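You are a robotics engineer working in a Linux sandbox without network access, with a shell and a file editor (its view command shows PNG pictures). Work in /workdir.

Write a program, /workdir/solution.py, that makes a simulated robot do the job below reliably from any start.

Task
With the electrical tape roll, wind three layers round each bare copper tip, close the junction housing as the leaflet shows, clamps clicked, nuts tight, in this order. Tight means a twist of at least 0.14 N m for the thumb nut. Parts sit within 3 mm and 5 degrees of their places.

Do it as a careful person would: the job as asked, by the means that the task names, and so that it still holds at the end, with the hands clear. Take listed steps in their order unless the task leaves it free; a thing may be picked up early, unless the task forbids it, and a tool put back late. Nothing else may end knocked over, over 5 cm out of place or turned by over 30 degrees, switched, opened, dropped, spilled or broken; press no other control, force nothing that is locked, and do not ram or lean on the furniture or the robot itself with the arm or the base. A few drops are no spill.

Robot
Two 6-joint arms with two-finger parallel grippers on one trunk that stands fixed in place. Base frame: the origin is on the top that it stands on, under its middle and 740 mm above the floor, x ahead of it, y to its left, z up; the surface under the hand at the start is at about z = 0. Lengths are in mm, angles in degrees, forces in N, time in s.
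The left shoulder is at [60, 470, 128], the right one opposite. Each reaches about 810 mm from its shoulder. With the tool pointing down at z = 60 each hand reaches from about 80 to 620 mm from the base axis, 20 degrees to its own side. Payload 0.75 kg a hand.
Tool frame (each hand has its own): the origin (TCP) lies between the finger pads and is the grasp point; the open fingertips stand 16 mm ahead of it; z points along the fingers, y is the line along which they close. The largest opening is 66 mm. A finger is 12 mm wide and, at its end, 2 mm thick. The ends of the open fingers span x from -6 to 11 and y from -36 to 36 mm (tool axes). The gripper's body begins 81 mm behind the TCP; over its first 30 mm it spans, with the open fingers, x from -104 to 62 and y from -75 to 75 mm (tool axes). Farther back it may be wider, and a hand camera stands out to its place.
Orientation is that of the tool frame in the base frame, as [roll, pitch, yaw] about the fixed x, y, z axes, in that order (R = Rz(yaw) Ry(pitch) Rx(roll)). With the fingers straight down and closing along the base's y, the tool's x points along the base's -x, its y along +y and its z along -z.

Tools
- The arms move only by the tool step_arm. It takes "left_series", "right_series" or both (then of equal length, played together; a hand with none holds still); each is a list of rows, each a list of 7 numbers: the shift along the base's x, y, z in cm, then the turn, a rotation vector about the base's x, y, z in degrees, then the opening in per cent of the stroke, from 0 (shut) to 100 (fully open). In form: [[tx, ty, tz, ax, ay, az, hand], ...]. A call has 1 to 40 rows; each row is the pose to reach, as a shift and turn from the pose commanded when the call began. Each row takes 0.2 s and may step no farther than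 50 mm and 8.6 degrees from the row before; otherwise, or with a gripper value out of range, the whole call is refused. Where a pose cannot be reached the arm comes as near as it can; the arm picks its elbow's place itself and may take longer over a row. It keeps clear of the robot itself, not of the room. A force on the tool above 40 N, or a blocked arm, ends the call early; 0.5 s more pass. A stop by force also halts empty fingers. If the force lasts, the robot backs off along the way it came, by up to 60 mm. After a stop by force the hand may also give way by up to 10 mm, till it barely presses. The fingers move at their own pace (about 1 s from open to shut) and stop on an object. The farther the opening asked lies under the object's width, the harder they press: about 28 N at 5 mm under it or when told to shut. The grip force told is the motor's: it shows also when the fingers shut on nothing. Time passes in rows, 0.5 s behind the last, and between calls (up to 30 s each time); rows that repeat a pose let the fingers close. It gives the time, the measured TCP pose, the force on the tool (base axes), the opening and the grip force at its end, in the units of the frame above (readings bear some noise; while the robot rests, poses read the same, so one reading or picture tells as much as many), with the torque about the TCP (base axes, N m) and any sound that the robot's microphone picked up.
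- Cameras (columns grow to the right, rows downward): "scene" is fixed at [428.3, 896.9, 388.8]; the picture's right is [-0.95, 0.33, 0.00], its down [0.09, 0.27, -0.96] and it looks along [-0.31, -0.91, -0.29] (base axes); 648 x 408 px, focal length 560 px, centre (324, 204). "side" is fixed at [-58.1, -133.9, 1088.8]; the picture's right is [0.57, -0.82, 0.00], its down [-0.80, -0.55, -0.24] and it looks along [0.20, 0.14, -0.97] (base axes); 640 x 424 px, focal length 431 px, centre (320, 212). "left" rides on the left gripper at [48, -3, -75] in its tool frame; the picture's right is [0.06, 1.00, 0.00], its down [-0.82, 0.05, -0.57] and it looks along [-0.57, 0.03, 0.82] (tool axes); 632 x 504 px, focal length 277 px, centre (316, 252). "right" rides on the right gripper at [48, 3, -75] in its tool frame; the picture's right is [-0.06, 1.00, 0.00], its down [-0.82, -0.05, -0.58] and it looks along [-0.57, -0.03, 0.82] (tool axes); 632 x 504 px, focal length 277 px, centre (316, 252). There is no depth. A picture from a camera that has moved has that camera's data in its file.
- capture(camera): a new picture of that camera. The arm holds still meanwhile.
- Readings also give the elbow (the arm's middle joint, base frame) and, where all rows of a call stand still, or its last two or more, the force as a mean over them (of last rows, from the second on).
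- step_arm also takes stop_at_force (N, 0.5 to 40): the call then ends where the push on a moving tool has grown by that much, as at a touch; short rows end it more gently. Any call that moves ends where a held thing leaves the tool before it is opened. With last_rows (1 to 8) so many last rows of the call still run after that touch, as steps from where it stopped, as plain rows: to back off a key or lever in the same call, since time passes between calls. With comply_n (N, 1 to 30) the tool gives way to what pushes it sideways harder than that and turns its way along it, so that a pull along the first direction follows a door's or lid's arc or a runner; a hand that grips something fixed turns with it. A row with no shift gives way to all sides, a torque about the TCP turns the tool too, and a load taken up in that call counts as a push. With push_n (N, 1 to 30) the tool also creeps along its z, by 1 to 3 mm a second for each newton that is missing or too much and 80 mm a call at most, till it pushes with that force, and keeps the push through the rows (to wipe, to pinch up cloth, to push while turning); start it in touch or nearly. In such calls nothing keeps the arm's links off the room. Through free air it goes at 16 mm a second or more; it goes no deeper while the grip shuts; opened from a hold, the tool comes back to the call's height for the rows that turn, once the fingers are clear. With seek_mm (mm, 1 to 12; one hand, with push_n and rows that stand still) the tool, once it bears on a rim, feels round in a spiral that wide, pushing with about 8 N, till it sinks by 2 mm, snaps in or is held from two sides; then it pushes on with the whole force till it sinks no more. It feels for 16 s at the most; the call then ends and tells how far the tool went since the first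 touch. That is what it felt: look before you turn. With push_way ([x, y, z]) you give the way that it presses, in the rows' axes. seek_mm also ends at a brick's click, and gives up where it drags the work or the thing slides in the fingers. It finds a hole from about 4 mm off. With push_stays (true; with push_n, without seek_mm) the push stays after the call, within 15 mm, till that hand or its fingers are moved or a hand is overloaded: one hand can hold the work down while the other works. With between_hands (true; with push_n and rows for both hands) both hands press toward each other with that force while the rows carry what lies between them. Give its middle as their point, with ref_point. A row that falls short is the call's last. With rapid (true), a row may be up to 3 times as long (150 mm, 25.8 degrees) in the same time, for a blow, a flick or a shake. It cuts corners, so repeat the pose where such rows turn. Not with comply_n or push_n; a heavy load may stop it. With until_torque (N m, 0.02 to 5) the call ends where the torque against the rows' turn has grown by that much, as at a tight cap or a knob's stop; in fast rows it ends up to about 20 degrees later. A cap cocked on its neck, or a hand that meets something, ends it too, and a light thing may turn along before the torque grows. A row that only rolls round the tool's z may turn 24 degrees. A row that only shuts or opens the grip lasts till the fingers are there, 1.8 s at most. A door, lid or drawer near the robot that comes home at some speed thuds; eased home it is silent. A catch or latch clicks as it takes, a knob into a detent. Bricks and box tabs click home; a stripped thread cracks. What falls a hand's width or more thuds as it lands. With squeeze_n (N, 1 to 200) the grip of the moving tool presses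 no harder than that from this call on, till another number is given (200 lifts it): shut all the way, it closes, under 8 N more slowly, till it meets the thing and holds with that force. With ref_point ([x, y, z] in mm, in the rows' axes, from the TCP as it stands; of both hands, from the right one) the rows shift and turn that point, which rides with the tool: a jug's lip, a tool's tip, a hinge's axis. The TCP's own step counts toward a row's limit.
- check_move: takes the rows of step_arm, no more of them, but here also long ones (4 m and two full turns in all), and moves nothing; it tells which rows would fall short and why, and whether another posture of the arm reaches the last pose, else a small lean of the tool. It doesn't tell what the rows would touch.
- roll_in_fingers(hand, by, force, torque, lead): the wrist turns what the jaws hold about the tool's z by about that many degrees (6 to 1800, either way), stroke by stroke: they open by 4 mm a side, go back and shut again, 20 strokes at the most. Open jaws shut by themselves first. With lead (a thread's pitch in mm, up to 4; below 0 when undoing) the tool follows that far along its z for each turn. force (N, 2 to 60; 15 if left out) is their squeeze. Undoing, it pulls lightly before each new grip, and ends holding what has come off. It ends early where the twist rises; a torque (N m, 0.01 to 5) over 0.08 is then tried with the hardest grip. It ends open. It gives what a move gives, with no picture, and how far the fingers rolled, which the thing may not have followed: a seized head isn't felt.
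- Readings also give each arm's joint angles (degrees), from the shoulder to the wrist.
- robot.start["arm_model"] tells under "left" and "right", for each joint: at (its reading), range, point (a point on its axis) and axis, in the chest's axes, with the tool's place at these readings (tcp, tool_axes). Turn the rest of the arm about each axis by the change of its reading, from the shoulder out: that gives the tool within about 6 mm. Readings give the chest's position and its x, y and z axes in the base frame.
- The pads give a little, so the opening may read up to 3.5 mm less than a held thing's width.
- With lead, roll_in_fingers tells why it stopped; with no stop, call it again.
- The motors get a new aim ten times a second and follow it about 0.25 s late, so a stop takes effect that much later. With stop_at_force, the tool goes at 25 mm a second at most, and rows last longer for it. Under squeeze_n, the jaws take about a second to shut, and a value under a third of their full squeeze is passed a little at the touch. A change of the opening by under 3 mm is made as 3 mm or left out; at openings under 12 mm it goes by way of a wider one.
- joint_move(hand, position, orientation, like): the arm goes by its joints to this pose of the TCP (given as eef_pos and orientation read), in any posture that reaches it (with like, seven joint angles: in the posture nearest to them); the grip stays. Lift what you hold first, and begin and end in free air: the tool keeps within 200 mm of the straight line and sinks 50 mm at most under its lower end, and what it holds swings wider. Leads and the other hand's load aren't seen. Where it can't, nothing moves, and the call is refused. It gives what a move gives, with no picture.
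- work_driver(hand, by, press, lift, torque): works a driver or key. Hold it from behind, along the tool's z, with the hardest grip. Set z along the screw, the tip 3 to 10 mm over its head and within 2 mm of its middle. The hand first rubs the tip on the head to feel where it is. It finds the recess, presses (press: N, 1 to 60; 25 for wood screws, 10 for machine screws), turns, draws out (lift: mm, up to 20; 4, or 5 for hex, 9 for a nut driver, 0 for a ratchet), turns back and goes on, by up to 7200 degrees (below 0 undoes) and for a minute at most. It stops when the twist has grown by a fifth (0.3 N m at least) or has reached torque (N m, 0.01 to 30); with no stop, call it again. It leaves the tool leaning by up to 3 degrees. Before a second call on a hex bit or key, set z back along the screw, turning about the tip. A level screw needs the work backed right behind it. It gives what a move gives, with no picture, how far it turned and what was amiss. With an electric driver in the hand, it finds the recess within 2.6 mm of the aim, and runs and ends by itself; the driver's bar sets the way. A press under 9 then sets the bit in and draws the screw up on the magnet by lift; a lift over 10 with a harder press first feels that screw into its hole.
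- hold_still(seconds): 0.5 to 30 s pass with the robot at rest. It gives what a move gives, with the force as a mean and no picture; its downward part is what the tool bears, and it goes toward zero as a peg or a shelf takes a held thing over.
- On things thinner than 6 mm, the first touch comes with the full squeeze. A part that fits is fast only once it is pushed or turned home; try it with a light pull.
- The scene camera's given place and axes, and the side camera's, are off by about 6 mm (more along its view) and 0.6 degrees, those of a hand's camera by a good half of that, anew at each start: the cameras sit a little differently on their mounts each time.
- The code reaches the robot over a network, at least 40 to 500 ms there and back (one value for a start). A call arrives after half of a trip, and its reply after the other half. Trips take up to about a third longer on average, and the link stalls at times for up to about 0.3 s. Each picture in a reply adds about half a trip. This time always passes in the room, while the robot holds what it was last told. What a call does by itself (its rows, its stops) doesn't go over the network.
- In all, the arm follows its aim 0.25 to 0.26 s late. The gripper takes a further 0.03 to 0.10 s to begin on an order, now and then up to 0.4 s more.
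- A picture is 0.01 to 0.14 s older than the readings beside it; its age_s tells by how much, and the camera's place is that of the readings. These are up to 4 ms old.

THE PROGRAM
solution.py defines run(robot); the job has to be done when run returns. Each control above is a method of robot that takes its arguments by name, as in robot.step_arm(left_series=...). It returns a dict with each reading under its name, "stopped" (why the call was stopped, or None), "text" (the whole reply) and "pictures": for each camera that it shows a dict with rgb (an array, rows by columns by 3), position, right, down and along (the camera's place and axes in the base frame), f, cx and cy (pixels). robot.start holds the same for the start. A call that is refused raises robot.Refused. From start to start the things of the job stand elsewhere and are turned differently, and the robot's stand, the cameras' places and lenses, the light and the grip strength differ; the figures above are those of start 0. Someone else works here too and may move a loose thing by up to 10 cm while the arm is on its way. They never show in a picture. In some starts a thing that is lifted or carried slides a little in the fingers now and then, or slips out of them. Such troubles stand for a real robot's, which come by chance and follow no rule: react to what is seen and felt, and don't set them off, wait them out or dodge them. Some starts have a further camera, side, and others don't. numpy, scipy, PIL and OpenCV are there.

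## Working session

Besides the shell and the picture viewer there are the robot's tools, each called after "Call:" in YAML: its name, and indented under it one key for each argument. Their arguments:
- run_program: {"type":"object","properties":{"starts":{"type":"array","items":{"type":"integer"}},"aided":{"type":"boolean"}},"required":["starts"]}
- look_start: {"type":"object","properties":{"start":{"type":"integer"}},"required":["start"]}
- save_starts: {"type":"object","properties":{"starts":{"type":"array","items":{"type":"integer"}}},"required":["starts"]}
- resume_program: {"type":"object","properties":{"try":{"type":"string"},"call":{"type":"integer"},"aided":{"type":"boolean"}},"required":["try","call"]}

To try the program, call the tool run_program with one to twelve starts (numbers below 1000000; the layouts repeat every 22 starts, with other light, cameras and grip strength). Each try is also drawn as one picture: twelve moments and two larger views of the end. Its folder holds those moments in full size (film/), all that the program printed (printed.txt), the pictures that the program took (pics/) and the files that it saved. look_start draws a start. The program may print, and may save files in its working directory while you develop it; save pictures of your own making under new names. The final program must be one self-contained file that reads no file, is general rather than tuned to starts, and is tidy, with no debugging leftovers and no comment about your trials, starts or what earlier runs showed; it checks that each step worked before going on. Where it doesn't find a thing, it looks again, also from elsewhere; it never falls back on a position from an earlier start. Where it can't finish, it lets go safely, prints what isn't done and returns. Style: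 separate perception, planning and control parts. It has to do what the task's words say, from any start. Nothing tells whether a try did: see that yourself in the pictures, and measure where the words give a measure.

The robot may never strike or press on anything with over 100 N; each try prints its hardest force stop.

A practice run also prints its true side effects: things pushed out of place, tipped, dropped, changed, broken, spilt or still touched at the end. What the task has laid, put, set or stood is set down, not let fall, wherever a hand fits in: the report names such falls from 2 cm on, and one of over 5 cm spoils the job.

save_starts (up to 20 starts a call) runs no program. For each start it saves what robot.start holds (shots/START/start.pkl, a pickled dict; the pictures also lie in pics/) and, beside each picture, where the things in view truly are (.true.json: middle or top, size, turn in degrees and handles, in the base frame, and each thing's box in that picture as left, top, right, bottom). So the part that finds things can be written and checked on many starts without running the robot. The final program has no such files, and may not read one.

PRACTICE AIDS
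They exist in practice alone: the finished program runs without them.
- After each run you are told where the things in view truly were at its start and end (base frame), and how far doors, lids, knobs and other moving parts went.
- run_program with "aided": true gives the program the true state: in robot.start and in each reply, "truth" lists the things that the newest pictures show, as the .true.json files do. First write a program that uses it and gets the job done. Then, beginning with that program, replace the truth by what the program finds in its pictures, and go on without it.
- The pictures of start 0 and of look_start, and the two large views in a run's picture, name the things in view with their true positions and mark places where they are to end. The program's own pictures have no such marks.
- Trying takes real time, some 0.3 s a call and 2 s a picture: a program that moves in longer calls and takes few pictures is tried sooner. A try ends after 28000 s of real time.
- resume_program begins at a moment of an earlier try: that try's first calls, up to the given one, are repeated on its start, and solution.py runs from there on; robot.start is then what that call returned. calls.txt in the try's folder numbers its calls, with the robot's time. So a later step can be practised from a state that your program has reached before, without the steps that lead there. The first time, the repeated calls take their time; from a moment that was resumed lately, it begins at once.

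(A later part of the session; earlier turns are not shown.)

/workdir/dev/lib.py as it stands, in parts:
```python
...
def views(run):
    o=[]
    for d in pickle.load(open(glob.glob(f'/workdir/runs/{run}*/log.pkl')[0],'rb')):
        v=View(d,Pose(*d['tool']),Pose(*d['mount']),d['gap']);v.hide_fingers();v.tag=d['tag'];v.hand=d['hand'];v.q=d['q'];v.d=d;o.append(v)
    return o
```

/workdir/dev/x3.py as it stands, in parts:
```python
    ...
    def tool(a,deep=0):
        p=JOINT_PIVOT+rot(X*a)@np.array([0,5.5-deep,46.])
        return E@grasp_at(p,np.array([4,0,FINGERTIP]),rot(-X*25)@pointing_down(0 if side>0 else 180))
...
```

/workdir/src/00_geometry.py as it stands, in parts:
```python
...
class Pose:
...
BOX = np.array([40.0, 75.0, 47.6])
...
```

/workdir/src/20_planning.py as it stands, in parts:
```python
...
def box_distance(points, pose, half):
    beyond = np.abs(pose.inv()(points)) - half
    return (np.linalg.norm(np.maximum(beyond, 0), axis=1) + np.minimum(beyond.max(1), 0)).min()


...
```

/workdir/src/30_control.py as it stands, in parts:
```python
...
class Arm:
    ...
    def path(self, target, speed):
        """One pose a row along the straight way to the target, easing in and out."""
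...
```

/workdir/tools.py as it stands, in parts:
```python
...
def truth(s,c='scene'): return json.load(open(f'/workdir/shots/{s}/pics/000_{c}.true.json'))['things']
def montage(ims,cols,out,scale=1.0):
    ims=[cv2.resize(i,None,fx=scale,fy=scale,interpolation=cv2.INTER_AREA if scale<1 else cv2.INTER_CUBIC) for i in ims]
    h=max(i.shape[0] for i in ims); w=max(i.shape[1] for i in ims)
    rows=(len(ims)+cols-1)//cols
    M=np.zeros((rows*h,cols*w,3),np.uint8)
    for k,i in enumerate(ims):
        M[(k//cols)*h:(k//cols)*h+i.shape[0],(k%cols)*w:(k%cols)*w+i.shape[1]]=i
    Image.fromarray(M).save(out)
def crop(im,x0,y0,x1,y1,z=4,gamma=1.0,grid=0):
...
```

View /workdir/runs/008_start22/film.png

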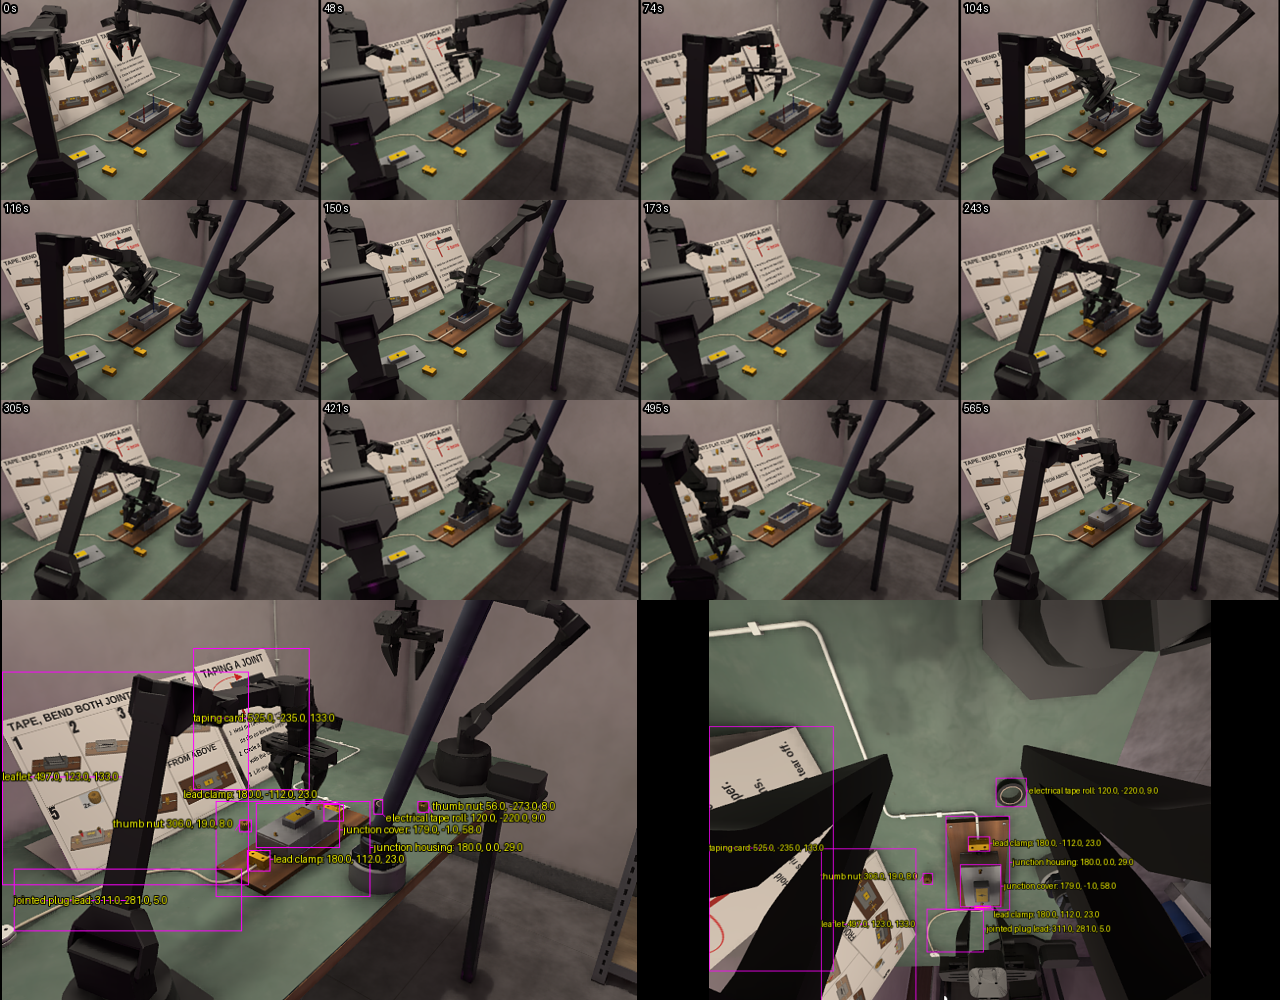

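```bash
cd /workdir && ls runs/008_start22 runs/008_start22/film | head -60; cat dev/lib.py tools.py; cat dev/x1.py; cat shots/0/pics/*scene.true.json | head -80
```

```text
runs/008_start22:
calls.pkl
calls.txt
film
film.png
log.pkl
pics
printed.txt
solution.py
trace.txt

runs/008_start22/film:
00_0s.png
01_48s.png
02_74s.png
03_104s.png
04_116s.png
05_150s.png
06_173s.png
07_243s.png
08_305s.png
09_421s.png
10_495s.png
11_565s.png
import sys,glob,types; sys.path.insert(0,'/workdir')
from tools import *
import numpy as np
np.set_printoptions(suppress=True,linewidth=170,precision=2)
for f in sorted(glob.glob('/workdir/src/[0-8]*.py')): exec(compile(open(f).read(),f,'exec'))
def rpose(rd,h): return Pose(rd[h+'_eef_pos'],Rotation.from_euler('xyz',rd[h+'_orientation'],degrees=True).as_matrix())
def campose(p):
    u,_,v=np.linalg.svd(np.column_stack([p['right'],p['down'],p['along']]));return Pose(p['position'],u@v)
def draw(view,pose,edges,z=1,col=(0,255,255),im=None,box=None):
    im=cv2.resize(view.rgb,None,fx=z,fy=z,interpolation=cv2.INTER_CUBIC) if im is None else im
    at=pose(edges.points if hasattr(edges,'points') else edges)
    for u in view.pixels(at)[at[:,2]>5]:
        if np.abs(u).max()<3000: cv2.circle(im,(int(((u[0]+.5)*z-.5)*16),int(((u[1]+.5)*z-.5)*16)),12,col,-1,cv2.LINE_AA,4)
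    return im
def views(run):
    o=[]
    for d in pickle.load(open(glob.glob(f'/workdir/runs/{run}*/log.pkl')[0],'rb')):
        v=View(d,Pose(*d['tool']),Pose(*d['mount']),d['gap']);v.hide_fingers();v.tag=d['tag'];v.hand=d['hand'];v.q=d['q'];v.d=d;o.append(v)
    return o
import pickle, json, numpy as np, cv2
from PIL import Image
def load(s): return pickle.load(open(f'/workdir/shots/{s}/start.pkl','rb'))
def truth(s,c='scene'): return json.load(open(f'/workdir/shots/{s}/pics/000_{c}.true.json'))['things']
def montage(ims,cols,out,scale=1.0):
    ims=[cv2.resize(i,None,fx=scale,fy=scale,interpolation=cv2.INTER_AREA if scale<1 else cv2.INTER_CUBIC) for i in ims]
    h=max(i.shape[0] for i in ims); w=max(i.shape[1] for i in ims)
    rows=(len(ims)+cols-1)//cols
    M=np.zeros((rows*h,cols*w,3),np.uint8)
    for k,i in enumerate(ims):
        M[(k//cols)*h:(k//cols)*h+i.shape[0],(k%cols)*w:(k%cols)*w+i.shape[1]]=i
    Image.fromarray(M).save(out)
def crop(im,x0,y0,x1,y1,z=4,gamma=1.0,grid=0):
    c=im[max(y0,0):y1,max(x0,0):x1]
    if gamma!=1: c=(255*(c/255.)**gamma).astype(np.uint8)
    c=cv2.resize(c,None,fx=z,fy=z,interpolation=cv2.INTER_CUBIC)
    if grid:
        for x in range((x0//grid+1)*grid,x1,grid):
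            cv2.line(c,(int((x-x0+.5)*z),0),(int((x-x0+.5)*z),8),(255,255,0),1); cv2.putText(c,str(x),(int((x-x0)*z)-10,20),0,0.4,(255,255,0),1)
        for y in range((y0//grid+1)*grid,y1,grid):
            cv2.line(c,(0,int((y-y0+.5)*z)),(8,int((y-y0+.5)*z)),(255,255,0),1); cv2.putText(c,str(y),(10,int((y-y0)*z)+5),0,0.4,(255,255,0),1)
    return c
def pics(f):
    L=pickle.load(open(f,'rb'))
    return [dict(list(r['pictures'].values())[0],cam=list(r['pictures'])[0]) for r in L]
def experiment(robot):
    L,R=Arm(robot,'left',1),Arm(robot,'right',-1)
    H=lying(*thing(robot.start,'junction housing')[0]['centre'][:2])
    roll=np.array(thing(robot.start,'electrical tape roll')[0]['centre'],float)
    L.go(Pose((200,350,250),pointing_down()))
    quick_calibrate(R,H)
    Rg=pointing_down(0)
    R.go(Pose(roll+[30,0,120],Rg));R.look('roll')
    R.go(Pose([*roll[:2],60],Rg),within=1);R.look('roll');say(R,'above')
    R.go(Pose([*roll[:2],19.5],Rg),speed=40,within=.7);say(R,'at')
    R.grip(0);say(R,'grip');R.look('held')
    R.go(Pose([*roll[:2],150],Rg),speed=80);say(R,'up');R.look('held')
    tip=H(JOINT_PIVOT*(-1,-1,1)+Z*72)
    zt=tip[2]+11
    R.go(Pose([tip[0]+45,tip[1],150],Rg));R.sight_housing(R.look('over'),H)
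    R.go(Pose([tip[0]+36,tip[1],zt],Rg),speed=40,within=.7);v=R.look('beside');print(R.sight_housing(v,H));say(R,'beside')
    for d in(30,27,25,23,21):
        R.go(Pose([tip[0]+d,tip[1],zt],Rg),speed=10,touching=d<28);say(R,d);print(R.reply['text'][-300:] if d==21 else '',end='')
    v=R.look('press');print(thing(robot.capture(camera='scene'),'blue twisted joint'))
    R.go(Pose([tip[0]+36,tip[1],zt],Rg),speed=10,touching=True);say(R,'back');R.look('back')
    n=24
    for t in range(7):
        ps=[]
        for k in range(1,n//2+1):
            a=(t*n/2+k)/n;r=36+3*a
            ps.append(Pose([tip[0]+r*np.cos(-2*np.pi*a),tip[1]+r*np.sin(-2*np.pi*a),zt],Rg))
        R.follow(ps,touching=True);say(R,'turn%.1f'%a);R.look('turn')
    robot.capture(camera='scene')
    p=R.pose
    for z in(30,80,210):
        R.go(p.shifted(Z*z),speed=80,touching=True);say(R,'lift');robot.capture(camera='scene')
    R.go(Pose([tip[0]-20,tip[1]-60,130],pointing_down(90)));R.look('after')
    print(thing(robot.capture(camera='right'),'blue twisted joint'))
{"time_s": 0.0, "things": [{"name": "electrical tape roll", "centre": [120.0, -220.0, 9.0], "size": [49.0, 49.0, 17.0], "yaw": 107.0, "tilt": 0, "foot_top_z": [0.0, 17.0], "box": [274, 208, 297, 221]}, {"name": "junction housing", "centre": [180.0, 0.0, 29.0], "size": [325.0, 120.0, 58.0], "yaw": -90.0, "tilt": 0, "foot_top_z": [0.0, 59.0], "box": [236, 217, 351, 304]}, {"name": "junction cover", "centre": [213.0, 310.0, 10.0], "size": [150.0, 80.0, 20.0], "yaw": -105.0, "tilt": 0, "foot_top_z": [0.0, 20.0], "box": [294, 320, 368, 391]}, {"name": "lead clamp", "centre": [79.0, 167.0, 8.0], "size": [16.0, 40.0, 20.0], "yaw": 93.0, "tilt": 90, "foot_top_z": [0.0, 16.0], "box": [363, 277, 392, 295]}, {"name": "thumb nut", "centre": [306.0,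 19.0, 8.0], "size": [22.0, 22.0, 16.0], "yaw": -46.0, "tilt": 0, "foot_top_z": [0.0, 16.0], "box": [210, 262, 224, 275]}, {"name": "lead clamp", "centre": [93.0, 289.0, 8.0], "size": [16.0, 40.0, 20.0], "yaw": 99.0, "tilt": 90, "foot_top_z": [0.0, 16.0], "box": [390, 313, 423, 337]}, {"name": "thumb nut", "centre": [56.0, -273.0, 8.0], "size": [22.0, 22.0, 16.0], "yaw": -149.0, "tilt": 0, "foot_top_z": [0.0, 16.0], "box": [301, 201, 311, 210]}, {"name": "blue twisted joint", "centre": [194.0, -45.0, 62.0], "moves": "turns", "axis": [-1.0, 0.0, 0.0], "pivot": [194.0, -45.0, 24.0], "now": 0.0, "shut_open": [0.0, 90.0], "box": [270, 198, 274, 240]}, {"name": "red twisted joint", "centre": [166.0, 45.0, 62.0], "moves": "turns", "axis": [1.0, 0.0, 0.0], "pivot": [166.0, 45.0, 24.0], "now": 0.0, "shut_open": [0.0, 90.0], "box": [299, 211, 303, 248]}, {"name": "leaflet", "centre": [497.0, 123.0, 133.0], "size": [420.0, 193.0, 265.0], "yaw": -90.0, "tilt": 0, "foot_top_z": [0.0, 265.0], "box": [0, 112, 176, 408]}, {"name": "jointed plug lead", "centre": [310.0, 281.0, 5.0], "corners": [[180.0, 157.0, 15.0], [180.0, 157.0, 15.0], [363.0, 466.0, 8.0], [363.0, 466.0, 8.0]], "top_z": 15.0, "box": [210, 287, 318, 408]}, {"name": "taping card", "centre": [526.0, -235.0, 133.0], "size": [240.0, 193.0, 265.0], "yaw": -88.0, "tilt": 0, "foot_top_z": [0.0, 265.0], "box": [22, 95, 136, 267]}, {"name": "dead lead plug", "centre": [361.0, 490.0, 8.0], "size": [35.0, 16.0, 52.0], "yaw": -175.0, "tilt": 90, "foot_top_z": [0.0, 16.0]}]}
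```

```bash
cd /workdir && grep -n "" runs/008_start22/trace.txt | sed -n '/#35 /,/#45 /p' | cut -c1-260
```

```text
95:#35 l look_at_held [176.7 102.6  58.8] t 242.9
96:   fit lead clamp held [ 0.1 -0.   0.2  0.6 -0.1 -0.1] 0.95 127
97:   housing [-0.8   0.06 -1.26 -0.79 -0.07 -0.1 ] 0.84 92
98:#36 l look_at_held [176.8 103.9  43. ] t 251.9
99:   fit lead clamp held [ 0.  -0.   0.  -0.  -0.1 -0. ] 0.92 119
100:   housing [-0.89 -0.04 -0.97 -0.74 -0.09 -0.08] 0.83 85
101:#37 l look_at_held [176.8 103.6  43.2] t 260.1
102:   fit lead clamp held [ 0.   0.  -0.   0.  -0.4 -0.1] 0.93 122
103:   housing [-1.02  0.04 -1.01 -0.74 -0.15 -0.1 ] 0.83 86
104:#38 l look_at_held [176.7 103.6  43.2] t 268.4
105:   fit lead clamp held [-0.1 -0.   0.  -0.   0.4  0.1] 0.91 119
106:   housing [-0.91  0.09 -0.84 -0.79 -0.13 -0.11] 0.85 88
107:  >> 274.6 l stopped in row 2 (left hand): the force on the tool passed its limit at 40 N (the readings are from after the stop); the commanded pose is now the measured one
108:#39 l look_at_held [176.9 103.9  43.4] t 274.6
109:   fit lead clamp held [ 0.   0.  -0.   0.  -0.3 -0.1] 0.95 124
110:   housing [-0.95 -0.05 -1.18 -0.8  -0.11 -0.06] 0.85 88
111:clamp z 10: [ 0.2  0.4 15.5  0.1 -0.2 -0. ] [176.7 103.6  43.4] F [-1.4  4.  13.3] M [-0.27 -0.57 -0.02] gap 39.4
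112:clamp z 7: [ 0.1  0.2 15.2 -0.1 -0.3  0.2] [176.6 103.4  43.2] F [-1.3  6.2 18.6] M [-0.47 -0.44 -0.09] gap 39.4
113:clamp z 4: [ 0.1  0.1 15.  -0.3 -0.3  0.2] [176.6 103.4  43.1] F [-1.7  1.6 20.2] M [-0.33 -0.33  0.18] gap 39.4
114:#40 l look_at_held [176.6 103.4  43.1] t 288.8
115:   fit lead clamp held [-0.  -0.   0.  -0.1  0.3  0.1] 0.92 121
116:clamp z 1: [ 0.   0.  14.9 -0.4 -0.   0.3] [176.6 103.3  42.9] F [-1.1  7.2 23.6] M [-0.52  0.42  0.07] gap 39.4
117:clamp z -2: [ 0.   0.  14.9 -0.5 -0.   0.3] [176.6 103.3  42.9] F [ 0.1  7.3 28.1] M [-0.6   0.55  0.09] gap 39.4
118:#41 l look_at_held [176.6 103.3  42.9] t 294.5
119:   fit lead clamp held [-0.   0.  -0.   0.   0.2  0.1] 0.92 121
120:clamp z -6: [ 0.  -0.2 14.8 -0.6  0.2  0.4] [176.6 103.1  42.8] F [ 0.8  3.9 34.6] M [-0.52  0.78  0.22] gap 39.4
121:clamp z -10: [ 0.  -0.3 14.6 -0.8  0.2  0.3] [176.7 103.   42.7] F [-1.   6.4 39.2] M [-0.72  0.64  0.09] gap 39.4
122:  >> 304.8 l stopped in row 13 (left hand): the force on the tool passed its limit at 43 N (the readings are from after the stop); the commanded pose is now the measured one
123:clamp z -15: [ 0.2 -0.1 14.9 -0.8  0.1  0.3] [176.8 103.2  43. ] F [-0.5  1.1  0.4] M [-0.02 -0.06  0.  ] gap 39.4
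124:#42 l look_at_held [176.8 103.2  43. ] t 304.8
125:   fit lead clamp held [ 0.1  0.  -0.  -0.  -0.5 -0.1] 0.94 124
126:#43 l after [177.7  98.6  88.5] t 308.7
127:[{'name': 'lead clamp', 'centre': [79.0, 167.0, 8.0], 'size': [16.0, 40.0, 20.0], 'yaw': 93.0, 'tilt': 90, 'foot_top_z': [0.0, 16.0]}, {'name': 'lead clamp', 'centre': [180.0, 112.0, 23.0], 'size': [16.0, 40.0, 20.0], 'yaw': -89.0, 'tilt': 0, 'foot_top_z':
128:plan_carry lead clamp [ 73.1 169.6   7.8] -> -107.2 left [ 180.4 -109.1   21.9] (40, array([ 0.1, -0.8, -0.7])) 0.0s
129:plan_stopover lead clamp [ 73.1 169.6   7.8] -> 14.0 left [300. -40.   8.] (20, array([-0.,  0., -1.])) 6.2s
130:#44 l track [ 58.1 169.1  63.6] t 322.5
131:   fit lead clamp  [ 1.6  0.5 -0.4  1.3  0.3 -0.5] 0.90 180
132:#45 l track [ 58.3 168.7  44.3] t 328.2
```

```bash
cd /workdir && cat > /tmp/a.py <<'E'
exec(open('/workdir/dev/lib.py').read())
V=views('008')
montage([V[i].rgb for i in (35,38,40,41,42,43)],3,'pics/a.png')
E
python3 /tmp/a.py
```

```text
(no output)
```

View /workdir/pics/a.png

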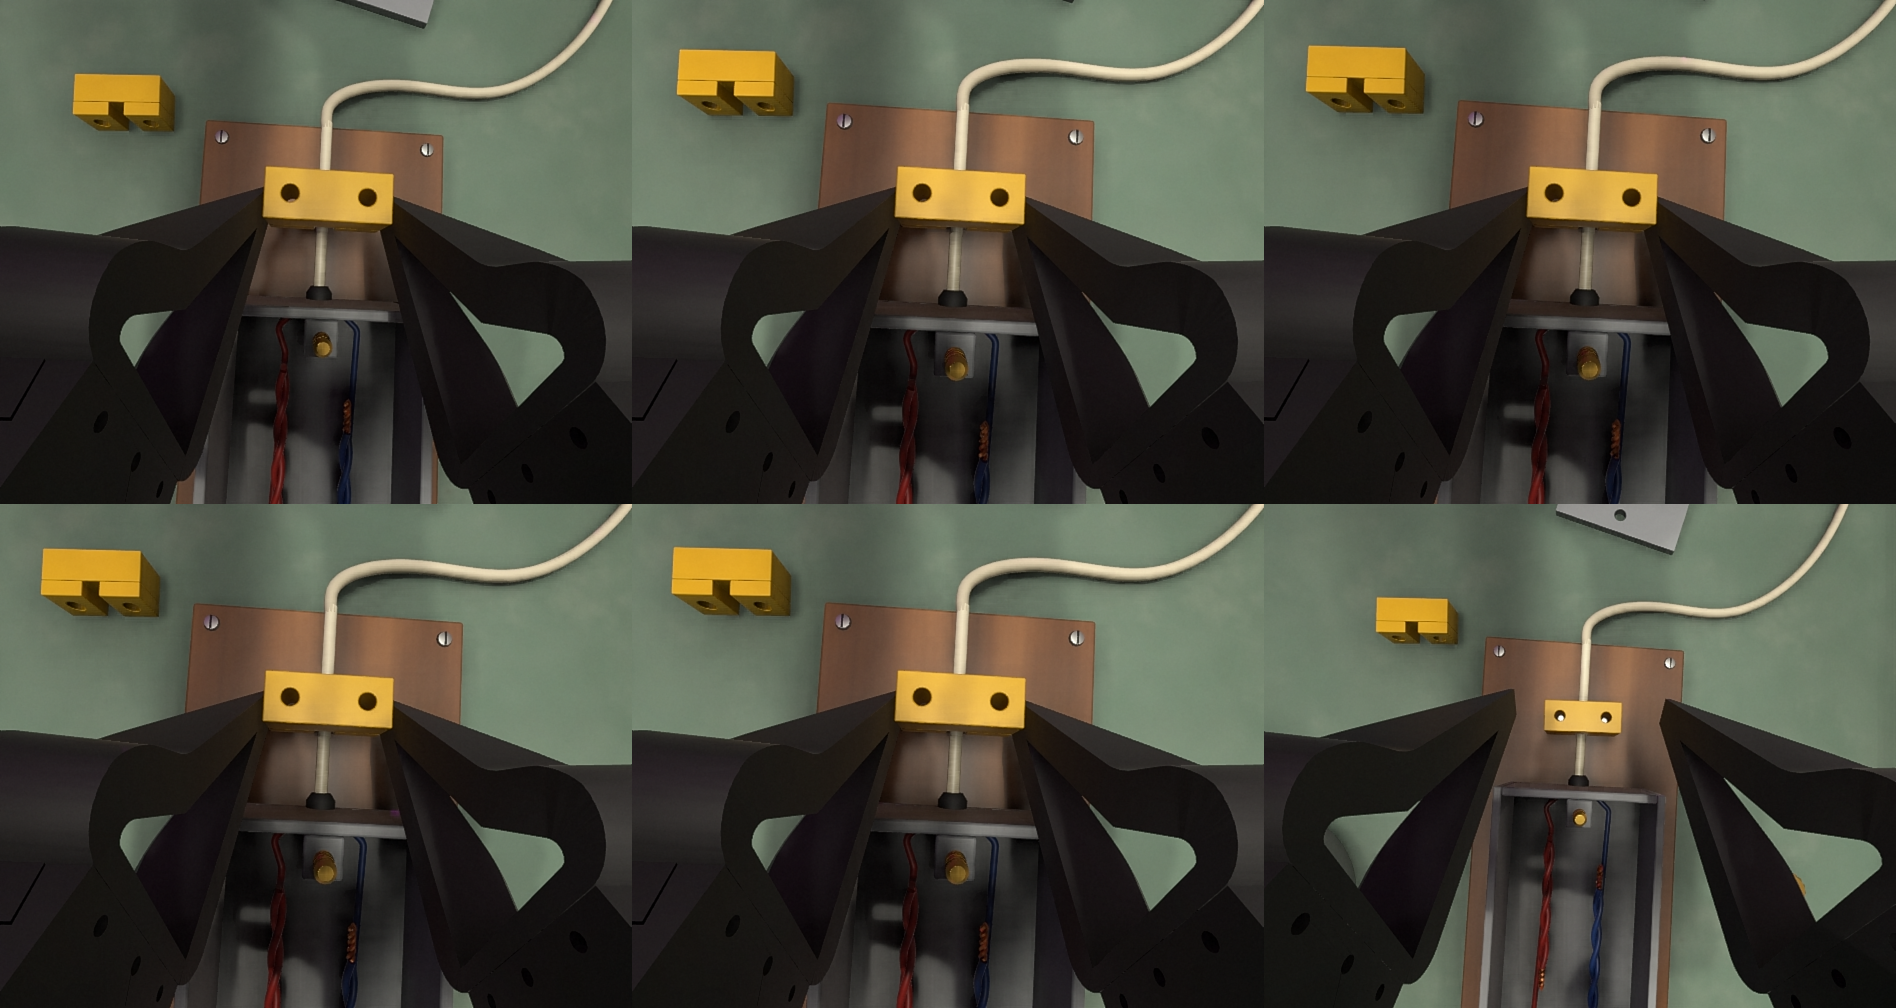

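```bash
cd /workdir && cat > /tmp/a.py <<'E'
exec(open('/workdir/dev/lib.py').read())
V=views('008')
for i in (35,38,41,57):
    v=V[i];H=Pose(*v.d['H'])
    f=np.vstack([np.linspace(a,b,100) for a,b in (((-1, 0, 16.2), (-27, 6, -47)),((-1, 2.3, 16.2), (-27, 30, -47)))])+Y*v.gap/2
    P=v.tool(np.vstack([f,f*(1,-1,1)]))
    print(i,box_distance(P,H,BOX))
E
python3 /tmp/a.py; ls pics | tr '\n' ' '
```

```text
35 13.923228262100233
38 0.5262317824741016
41 0.6861446830472021
57 0.5835538157065232
a.png m1.png m2.png m3.png 
```

```bash
cd /workdir && ls runs/003_start0/pics runs/004_start0/pics | tr '\n' ' ' | cut -c1-1500; cat runs/003_start0/printed.txt | head -20
```

```text
runs/003_start0/pics: 000_left.json 000_left.png 000_right.json 000_right.png 000_scene.json 000_scene.png 000_side.json 000_side.png 002_right.json 002_right.png 004_left.json 004_left.png 007_left.json 007_left.png 009_left.json 009_left.png 012_left.json 012_left.png 014_left.json 014_left.png 016_right.json 016_right.png 020_left.json 020_left.png 022_left.json 022_left.png 025_left.json 025_left.png 027_left.json 027_left.png 029_left.json 029_left.png 032_left.json 032_left.png 034_right.json 034_right.png 036_right.json 036_right.png 039_right.json 039_right.png 044_right.json 044_right.png  runs/004_start0/pics: 000_left.json 000_left.png 000_right.json 000_right.png 000_scene.json 000_scene.png 000_side.json 000_side.png 003_left.json 003_left.png 006_left.json 006_left.png 010_left.json 010_left.png 012_left.json 012_left.png 014_left.json 014_left.png 017_left.json 017_left.png 019_left.json 019_left.png 021_left.json 021_left.png 024_left.json 024_left.png 026_left.json 026_left.png 030_left.json 030_left.png 032_left.json 032_left.png 035_left.json 035_left.png 038_left.json 038_left.png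 040_left.json 040_left.png 043_left.json 043_left.png 045_left.json 045_left.png 047_left.json 047_left.png 050_left.json 050_left.png 052_left.json 052_left.png 054_left.json 054_left.png 057_left.json 057_left.png 059_left.json 059_left.png 063_right.json 063_right.png 065_right.json 065_right.png 068_right.json 068_right.png 070_right.json 070_right.png 073_right.json 073_righ
right cmd [ 280. -250.  260.] err [-1.8  3.8  5.9] [0.4 0.  0.4] F [1.3, 4.4, 3.4] None []
clock: 2.5
left_eef_pos: [307.8, 283.9, 325.3]
left_orientation: [179.4, -0.9, 179.8]
left_ft_force: [1.7, -1.2, 1.8]
left_moment: [0.05, 0.03, 0.06]
left_finger_gap: 66.1
left_grip_force: 0.0
left_joint angles: [36.8, -5.9, 0.0, 77.9, 0.1, 109.1, 36.7]
left_elbow: [82.9, 453.0, 433.1]
right_eef_pos: [278.2, -246.2, 265.9]
right_orientation: [179.6, 20.0, -179.7]
right_ft_force: [1.3, 4.4, 3.4]
right_moment: [-0.02, 0.07, -0.05]
right_finger_gap: 66.1
right_grip_force: 0.2
right_joint angles: [56.0, -17.1, 0.0, 103.0, -16.3, 82.5, 56.1]
right_elbow: [43.0, -496.1, 431.9]
right joints allow a turn about the tool's z of: [120.0, -230.0]
chest position: [0.1, -0.1, 128.0]
```

```bash
cd /workdir && cat > /tmp/a.py <<'E'
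exec(open('/workdir/dev/lib.py').read())
fs=sorted(glob.glob('runs/003_start0/pics/*.png'))[4:]
ims=[]
for f in fs:
    im=np.array(Image.open(f).convert('RGB'))[::-1,::-1].copy();cv2.putText(im,f.split('/')[-1],(10,40),0,1.2,(255,255,0),2);ims.append(im)
montage(ims,6,'pics/a.png',0.33)
E
python3 /tmp/a.py
```

```text
(no output)
```

View /workdir/pics/a.png

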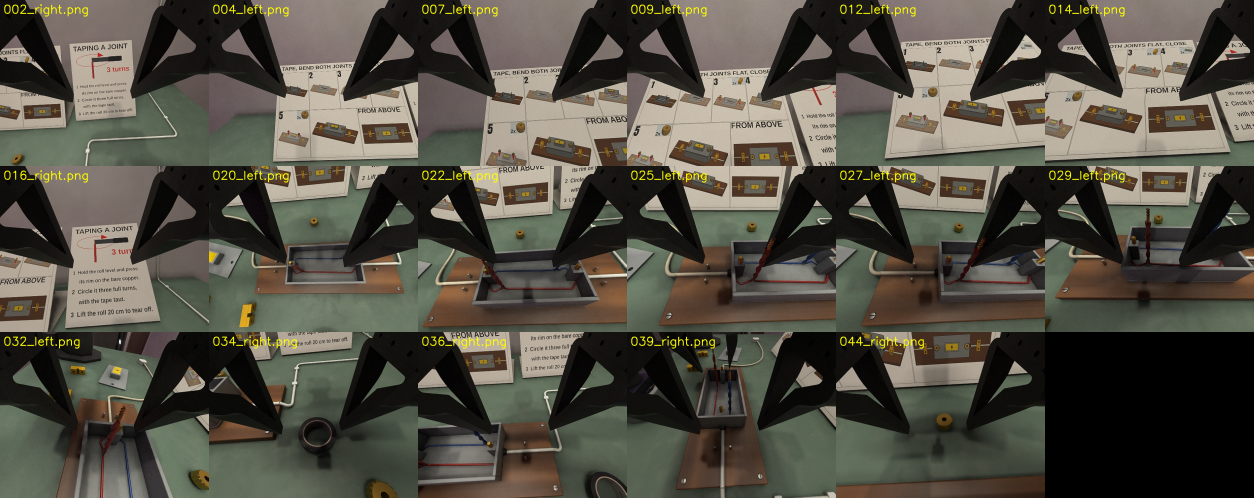

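```bash
cd /workdir && cat > /tmp/a.py <<'E'
exec(open('/workdir/dev/lib.py').read())
def L(n): return np.array(Image.open('runs/003_start0/pics/%s.png'%n).convert('RGB'))[::-1,::-1].copy()
a=crop(L('016_right'),190,170,430,490,2);b=crop(L('014_left'),10,170,600,440,2);c=crop(L('009_left'),10,200,600,500,2)
M=np.zeros((1140,1660,3),np.uint8);M[:640,:480]=a;M[:540,480:]=b;M[540:,480:]=c
Image.fromarray(M).save('pics/a.png')
E
python3 /tmp/a.py
```

```text
(no output)
```

View /workdir/pics/a.png

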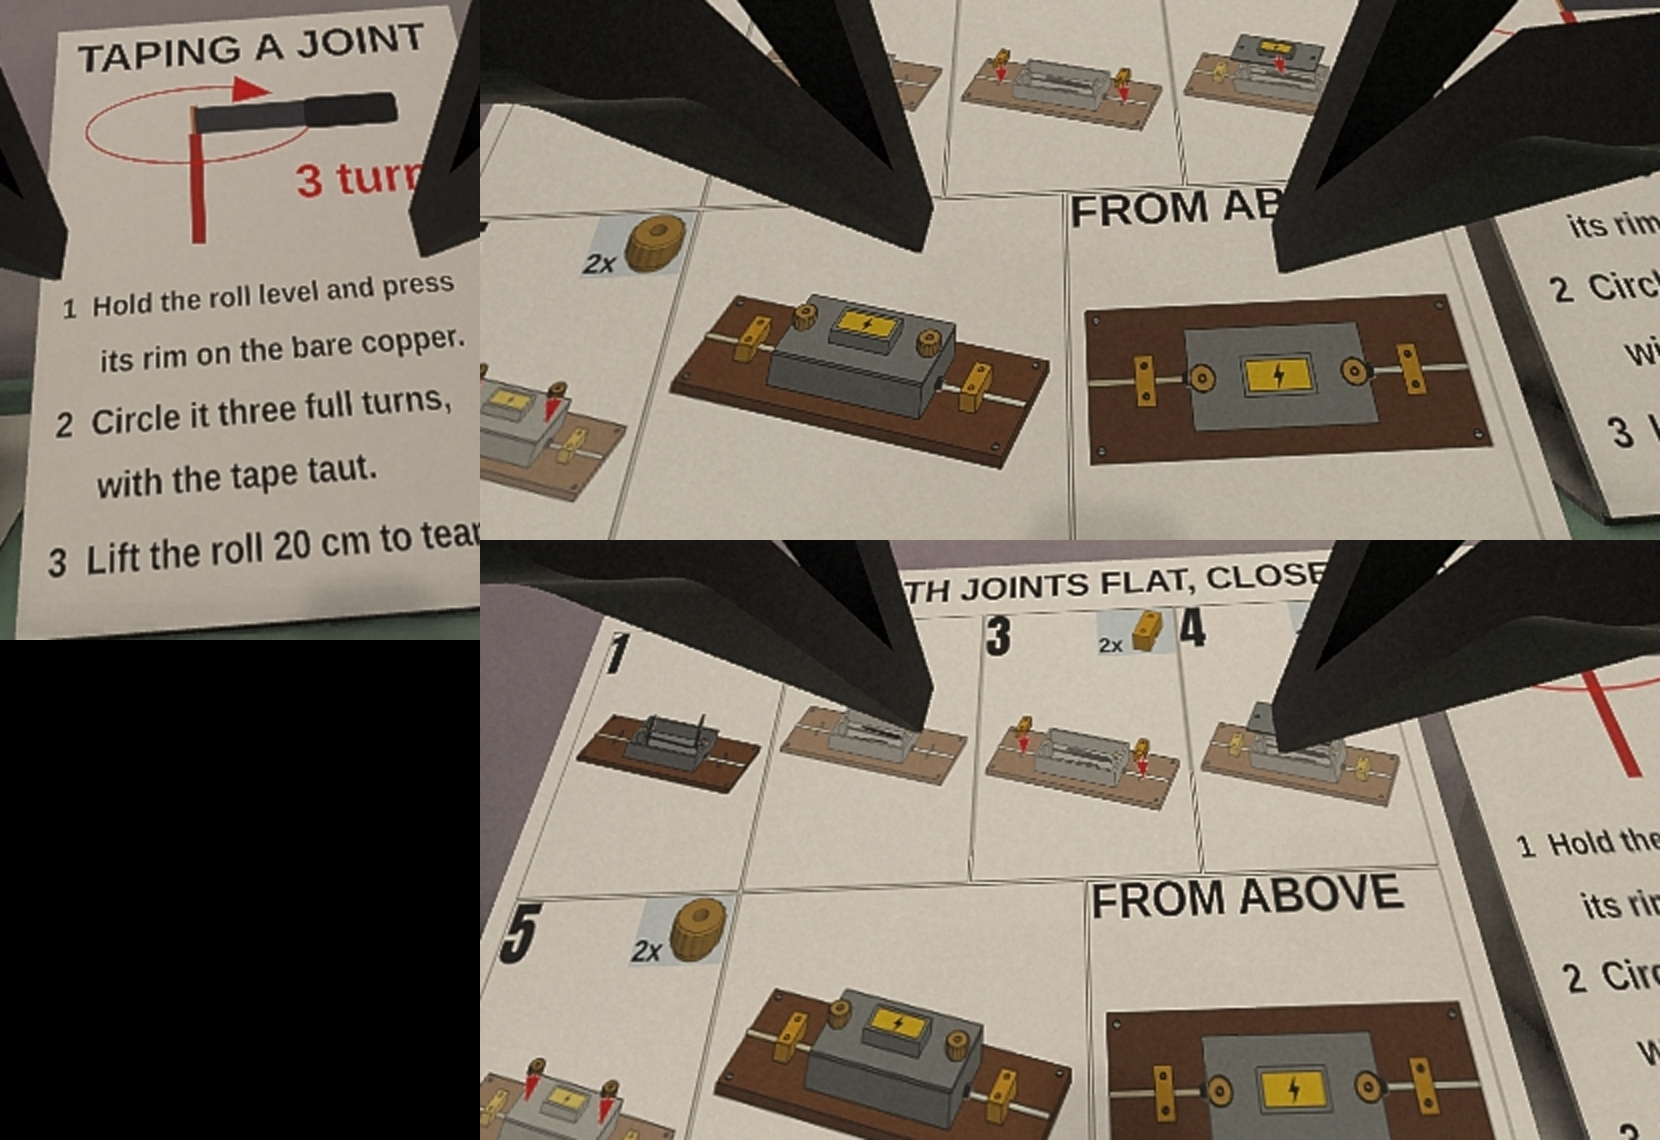

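```bash
cd /workdir && cat dev/ed.py && cat > /tmp/a.py <<'E'
exec(open('/workdir/dev/lib.py').read())
import os
for s in range(22):
    T={}
    for c in('scene','side','left','right'):
        if os.path.exists(f'shots/{s}/pics/000_{c}.true.json'):
            for t in truth(s,c): T[(t['name'],tuple(t.get('centre',())))]=t
    h=[t for t in T.values() if t['name']=='junction housing'][0]
    o=f"{s} H{h['centre'][1]:.0f} "
    for t in T.values():
        n=t['name']
        if 'twisted' in n: o+=f" {n[0]}{np.subtract(t['pivot'],[*h['centre'][:2],0]).astype(int).tolist()}{t['now']:.0f}" if s%7==0 else ''
        if n in('lead clamp','thumb nut','junction cover','electrical tape roll'): o+=f" {n.split()[-1][:3]}({t['centre'][0]:.0f},{t['centre'][1]:.0f}"+(f",{t['yaw']:.0f})" if n[0] in 'lj' else ')')
    print(o)
E
python3 /tmp/a.py
```

```text
def sub(f,a,b):
    f='/workdir/src/'+f if '/' not in f else f
    s=open(f).read(); assert s.count(a)>=1,(f,a); open(f,'w').write(s.replace(a,b,1))
def between(f,a,b,new):
    "replace from the start of a up to (not including) b"
    f='/workdir/src/'+f if '/' not in f else f
    s=open(f).read(); i=s.index(a); j=s.index(b,i+len(a)) if b else len(s); open(f,'w').write(s[:i]+new+s[j:])
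0 H0  rol(120,-220) cov(213,310,-105) cla(79,167,93) nut(306,19) cla(93,289,99) nut(56,-273) b[14, -45, 24]0 r[-14, 45, 24]0
1 H0  rol(109,-307) cov(185,294,111) cla(56,201,59) nut(175,-215) cla(85,328,-19) nut(55,-162)
2 H-100  rol(296,-309) cov(209,224,-76) cla(24,184,144) nut(147,-317) cla(92,273,11) nut(51,-204)
3 H-100  rol(224,-450) cov(164,210,-105) cla(64,-67,-116) nut(21,-324) cla(6,224,-138) nut(106,-262)
4 H-50  rol(198,-370) cov(246,276,-73) cla(74,219,-128) nut(35,-238) cla(17,338,-176) nut(85,-26)
5 H-100  rol(287,-429) cov(262,208,-83) cla(99,106,-89) nut(81,-343) cla(94,184,-146) nut(29,-234)
6 H-100  rol(6,-131) cov(187,233,-101) cla(55,135,-19) nut(236,-375) cla(10,197,-61) nut(357,-172)
7 H0  rol(137,-240) cov(183,324,-98) cla(75,324,42) nut(296,-305) cla(72,197,54) nut(15,-106) b[14, -45, 24]0 r[-14, 45, 24]0
8 H-100  rol(17,-235) cov(218,195,-110) cla(26,121,-90) nut(19,-161) cla(78,224,-132) nut(234,-395)
9 H0  rol(39,-326) cov(238,447,-55) cla(88,230,-123) nut(43,-105) cla(20,280,-42) nut(92,-173)
10 H0  rol(46,-286) cov(267,317,-103) cla(18,108,136) nut(216,-354) cla(42,333,130) nut(183,-275)
11 H0  rol(25,-205) cov(221,321,-74) cla(308,-12,10) nut(86,-90) cla(37,223,88) nut(154,-302)
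12 H-100  rol(22,-300) cov(227,227,-64) cla(80,118,49) nut(332,-167) cla(79,257,75) nut(357,-243)
13 H0  rol(160,-225) cov(230,280,-96) cla(38,207,87) nut(296,-36) cla(131,259,87) nut(72,-85)
14 H0  rol(49,-289) cov(56,210,-173) cla(278,-56,-16) nut(198,-353) cla(48,328,35) nut(272,-298)
15 H-100  rol(60,-325) cov(105,223,-173) cla(112,114,-109) nut(270,-483) cla(51,-110,146) nut(191,-542)
16 H0  rol(32,-260) cov(269,313,-88) cla(72,161,112) nut(283,-308) cla(18,265,-7) nut(173,-268)
17 H0  rol(23,-237) cov(185,294,-109) cla(26,146,-40) nut(74,93) cla(62,221,-16) nut(173,-329)
18 H0  rol(175,-287) cov(163,294,-25) cla(92,99,72) nut(30,-202) cla(84,180,-13) nut(325,-64)
19 H0  rol(16,-184) cov(206,334,-95) cla(121,219,-20) nut(135,-302) cla(14,193,162) nut(195,-272)
20 H-100  rol(-1,-143) cov(229,212,-106) cla(41,169,70) nut(243,-418) cla(97,257,-70) nut(158,-375)
21 H0  rol(15,-293) cov(169,303,-165) cla(319,3,0) nut(266,-256) cla(73,86,-47) nut(64,-204) b[14, -45, 24]0 r[-14, 45, 24]0
```

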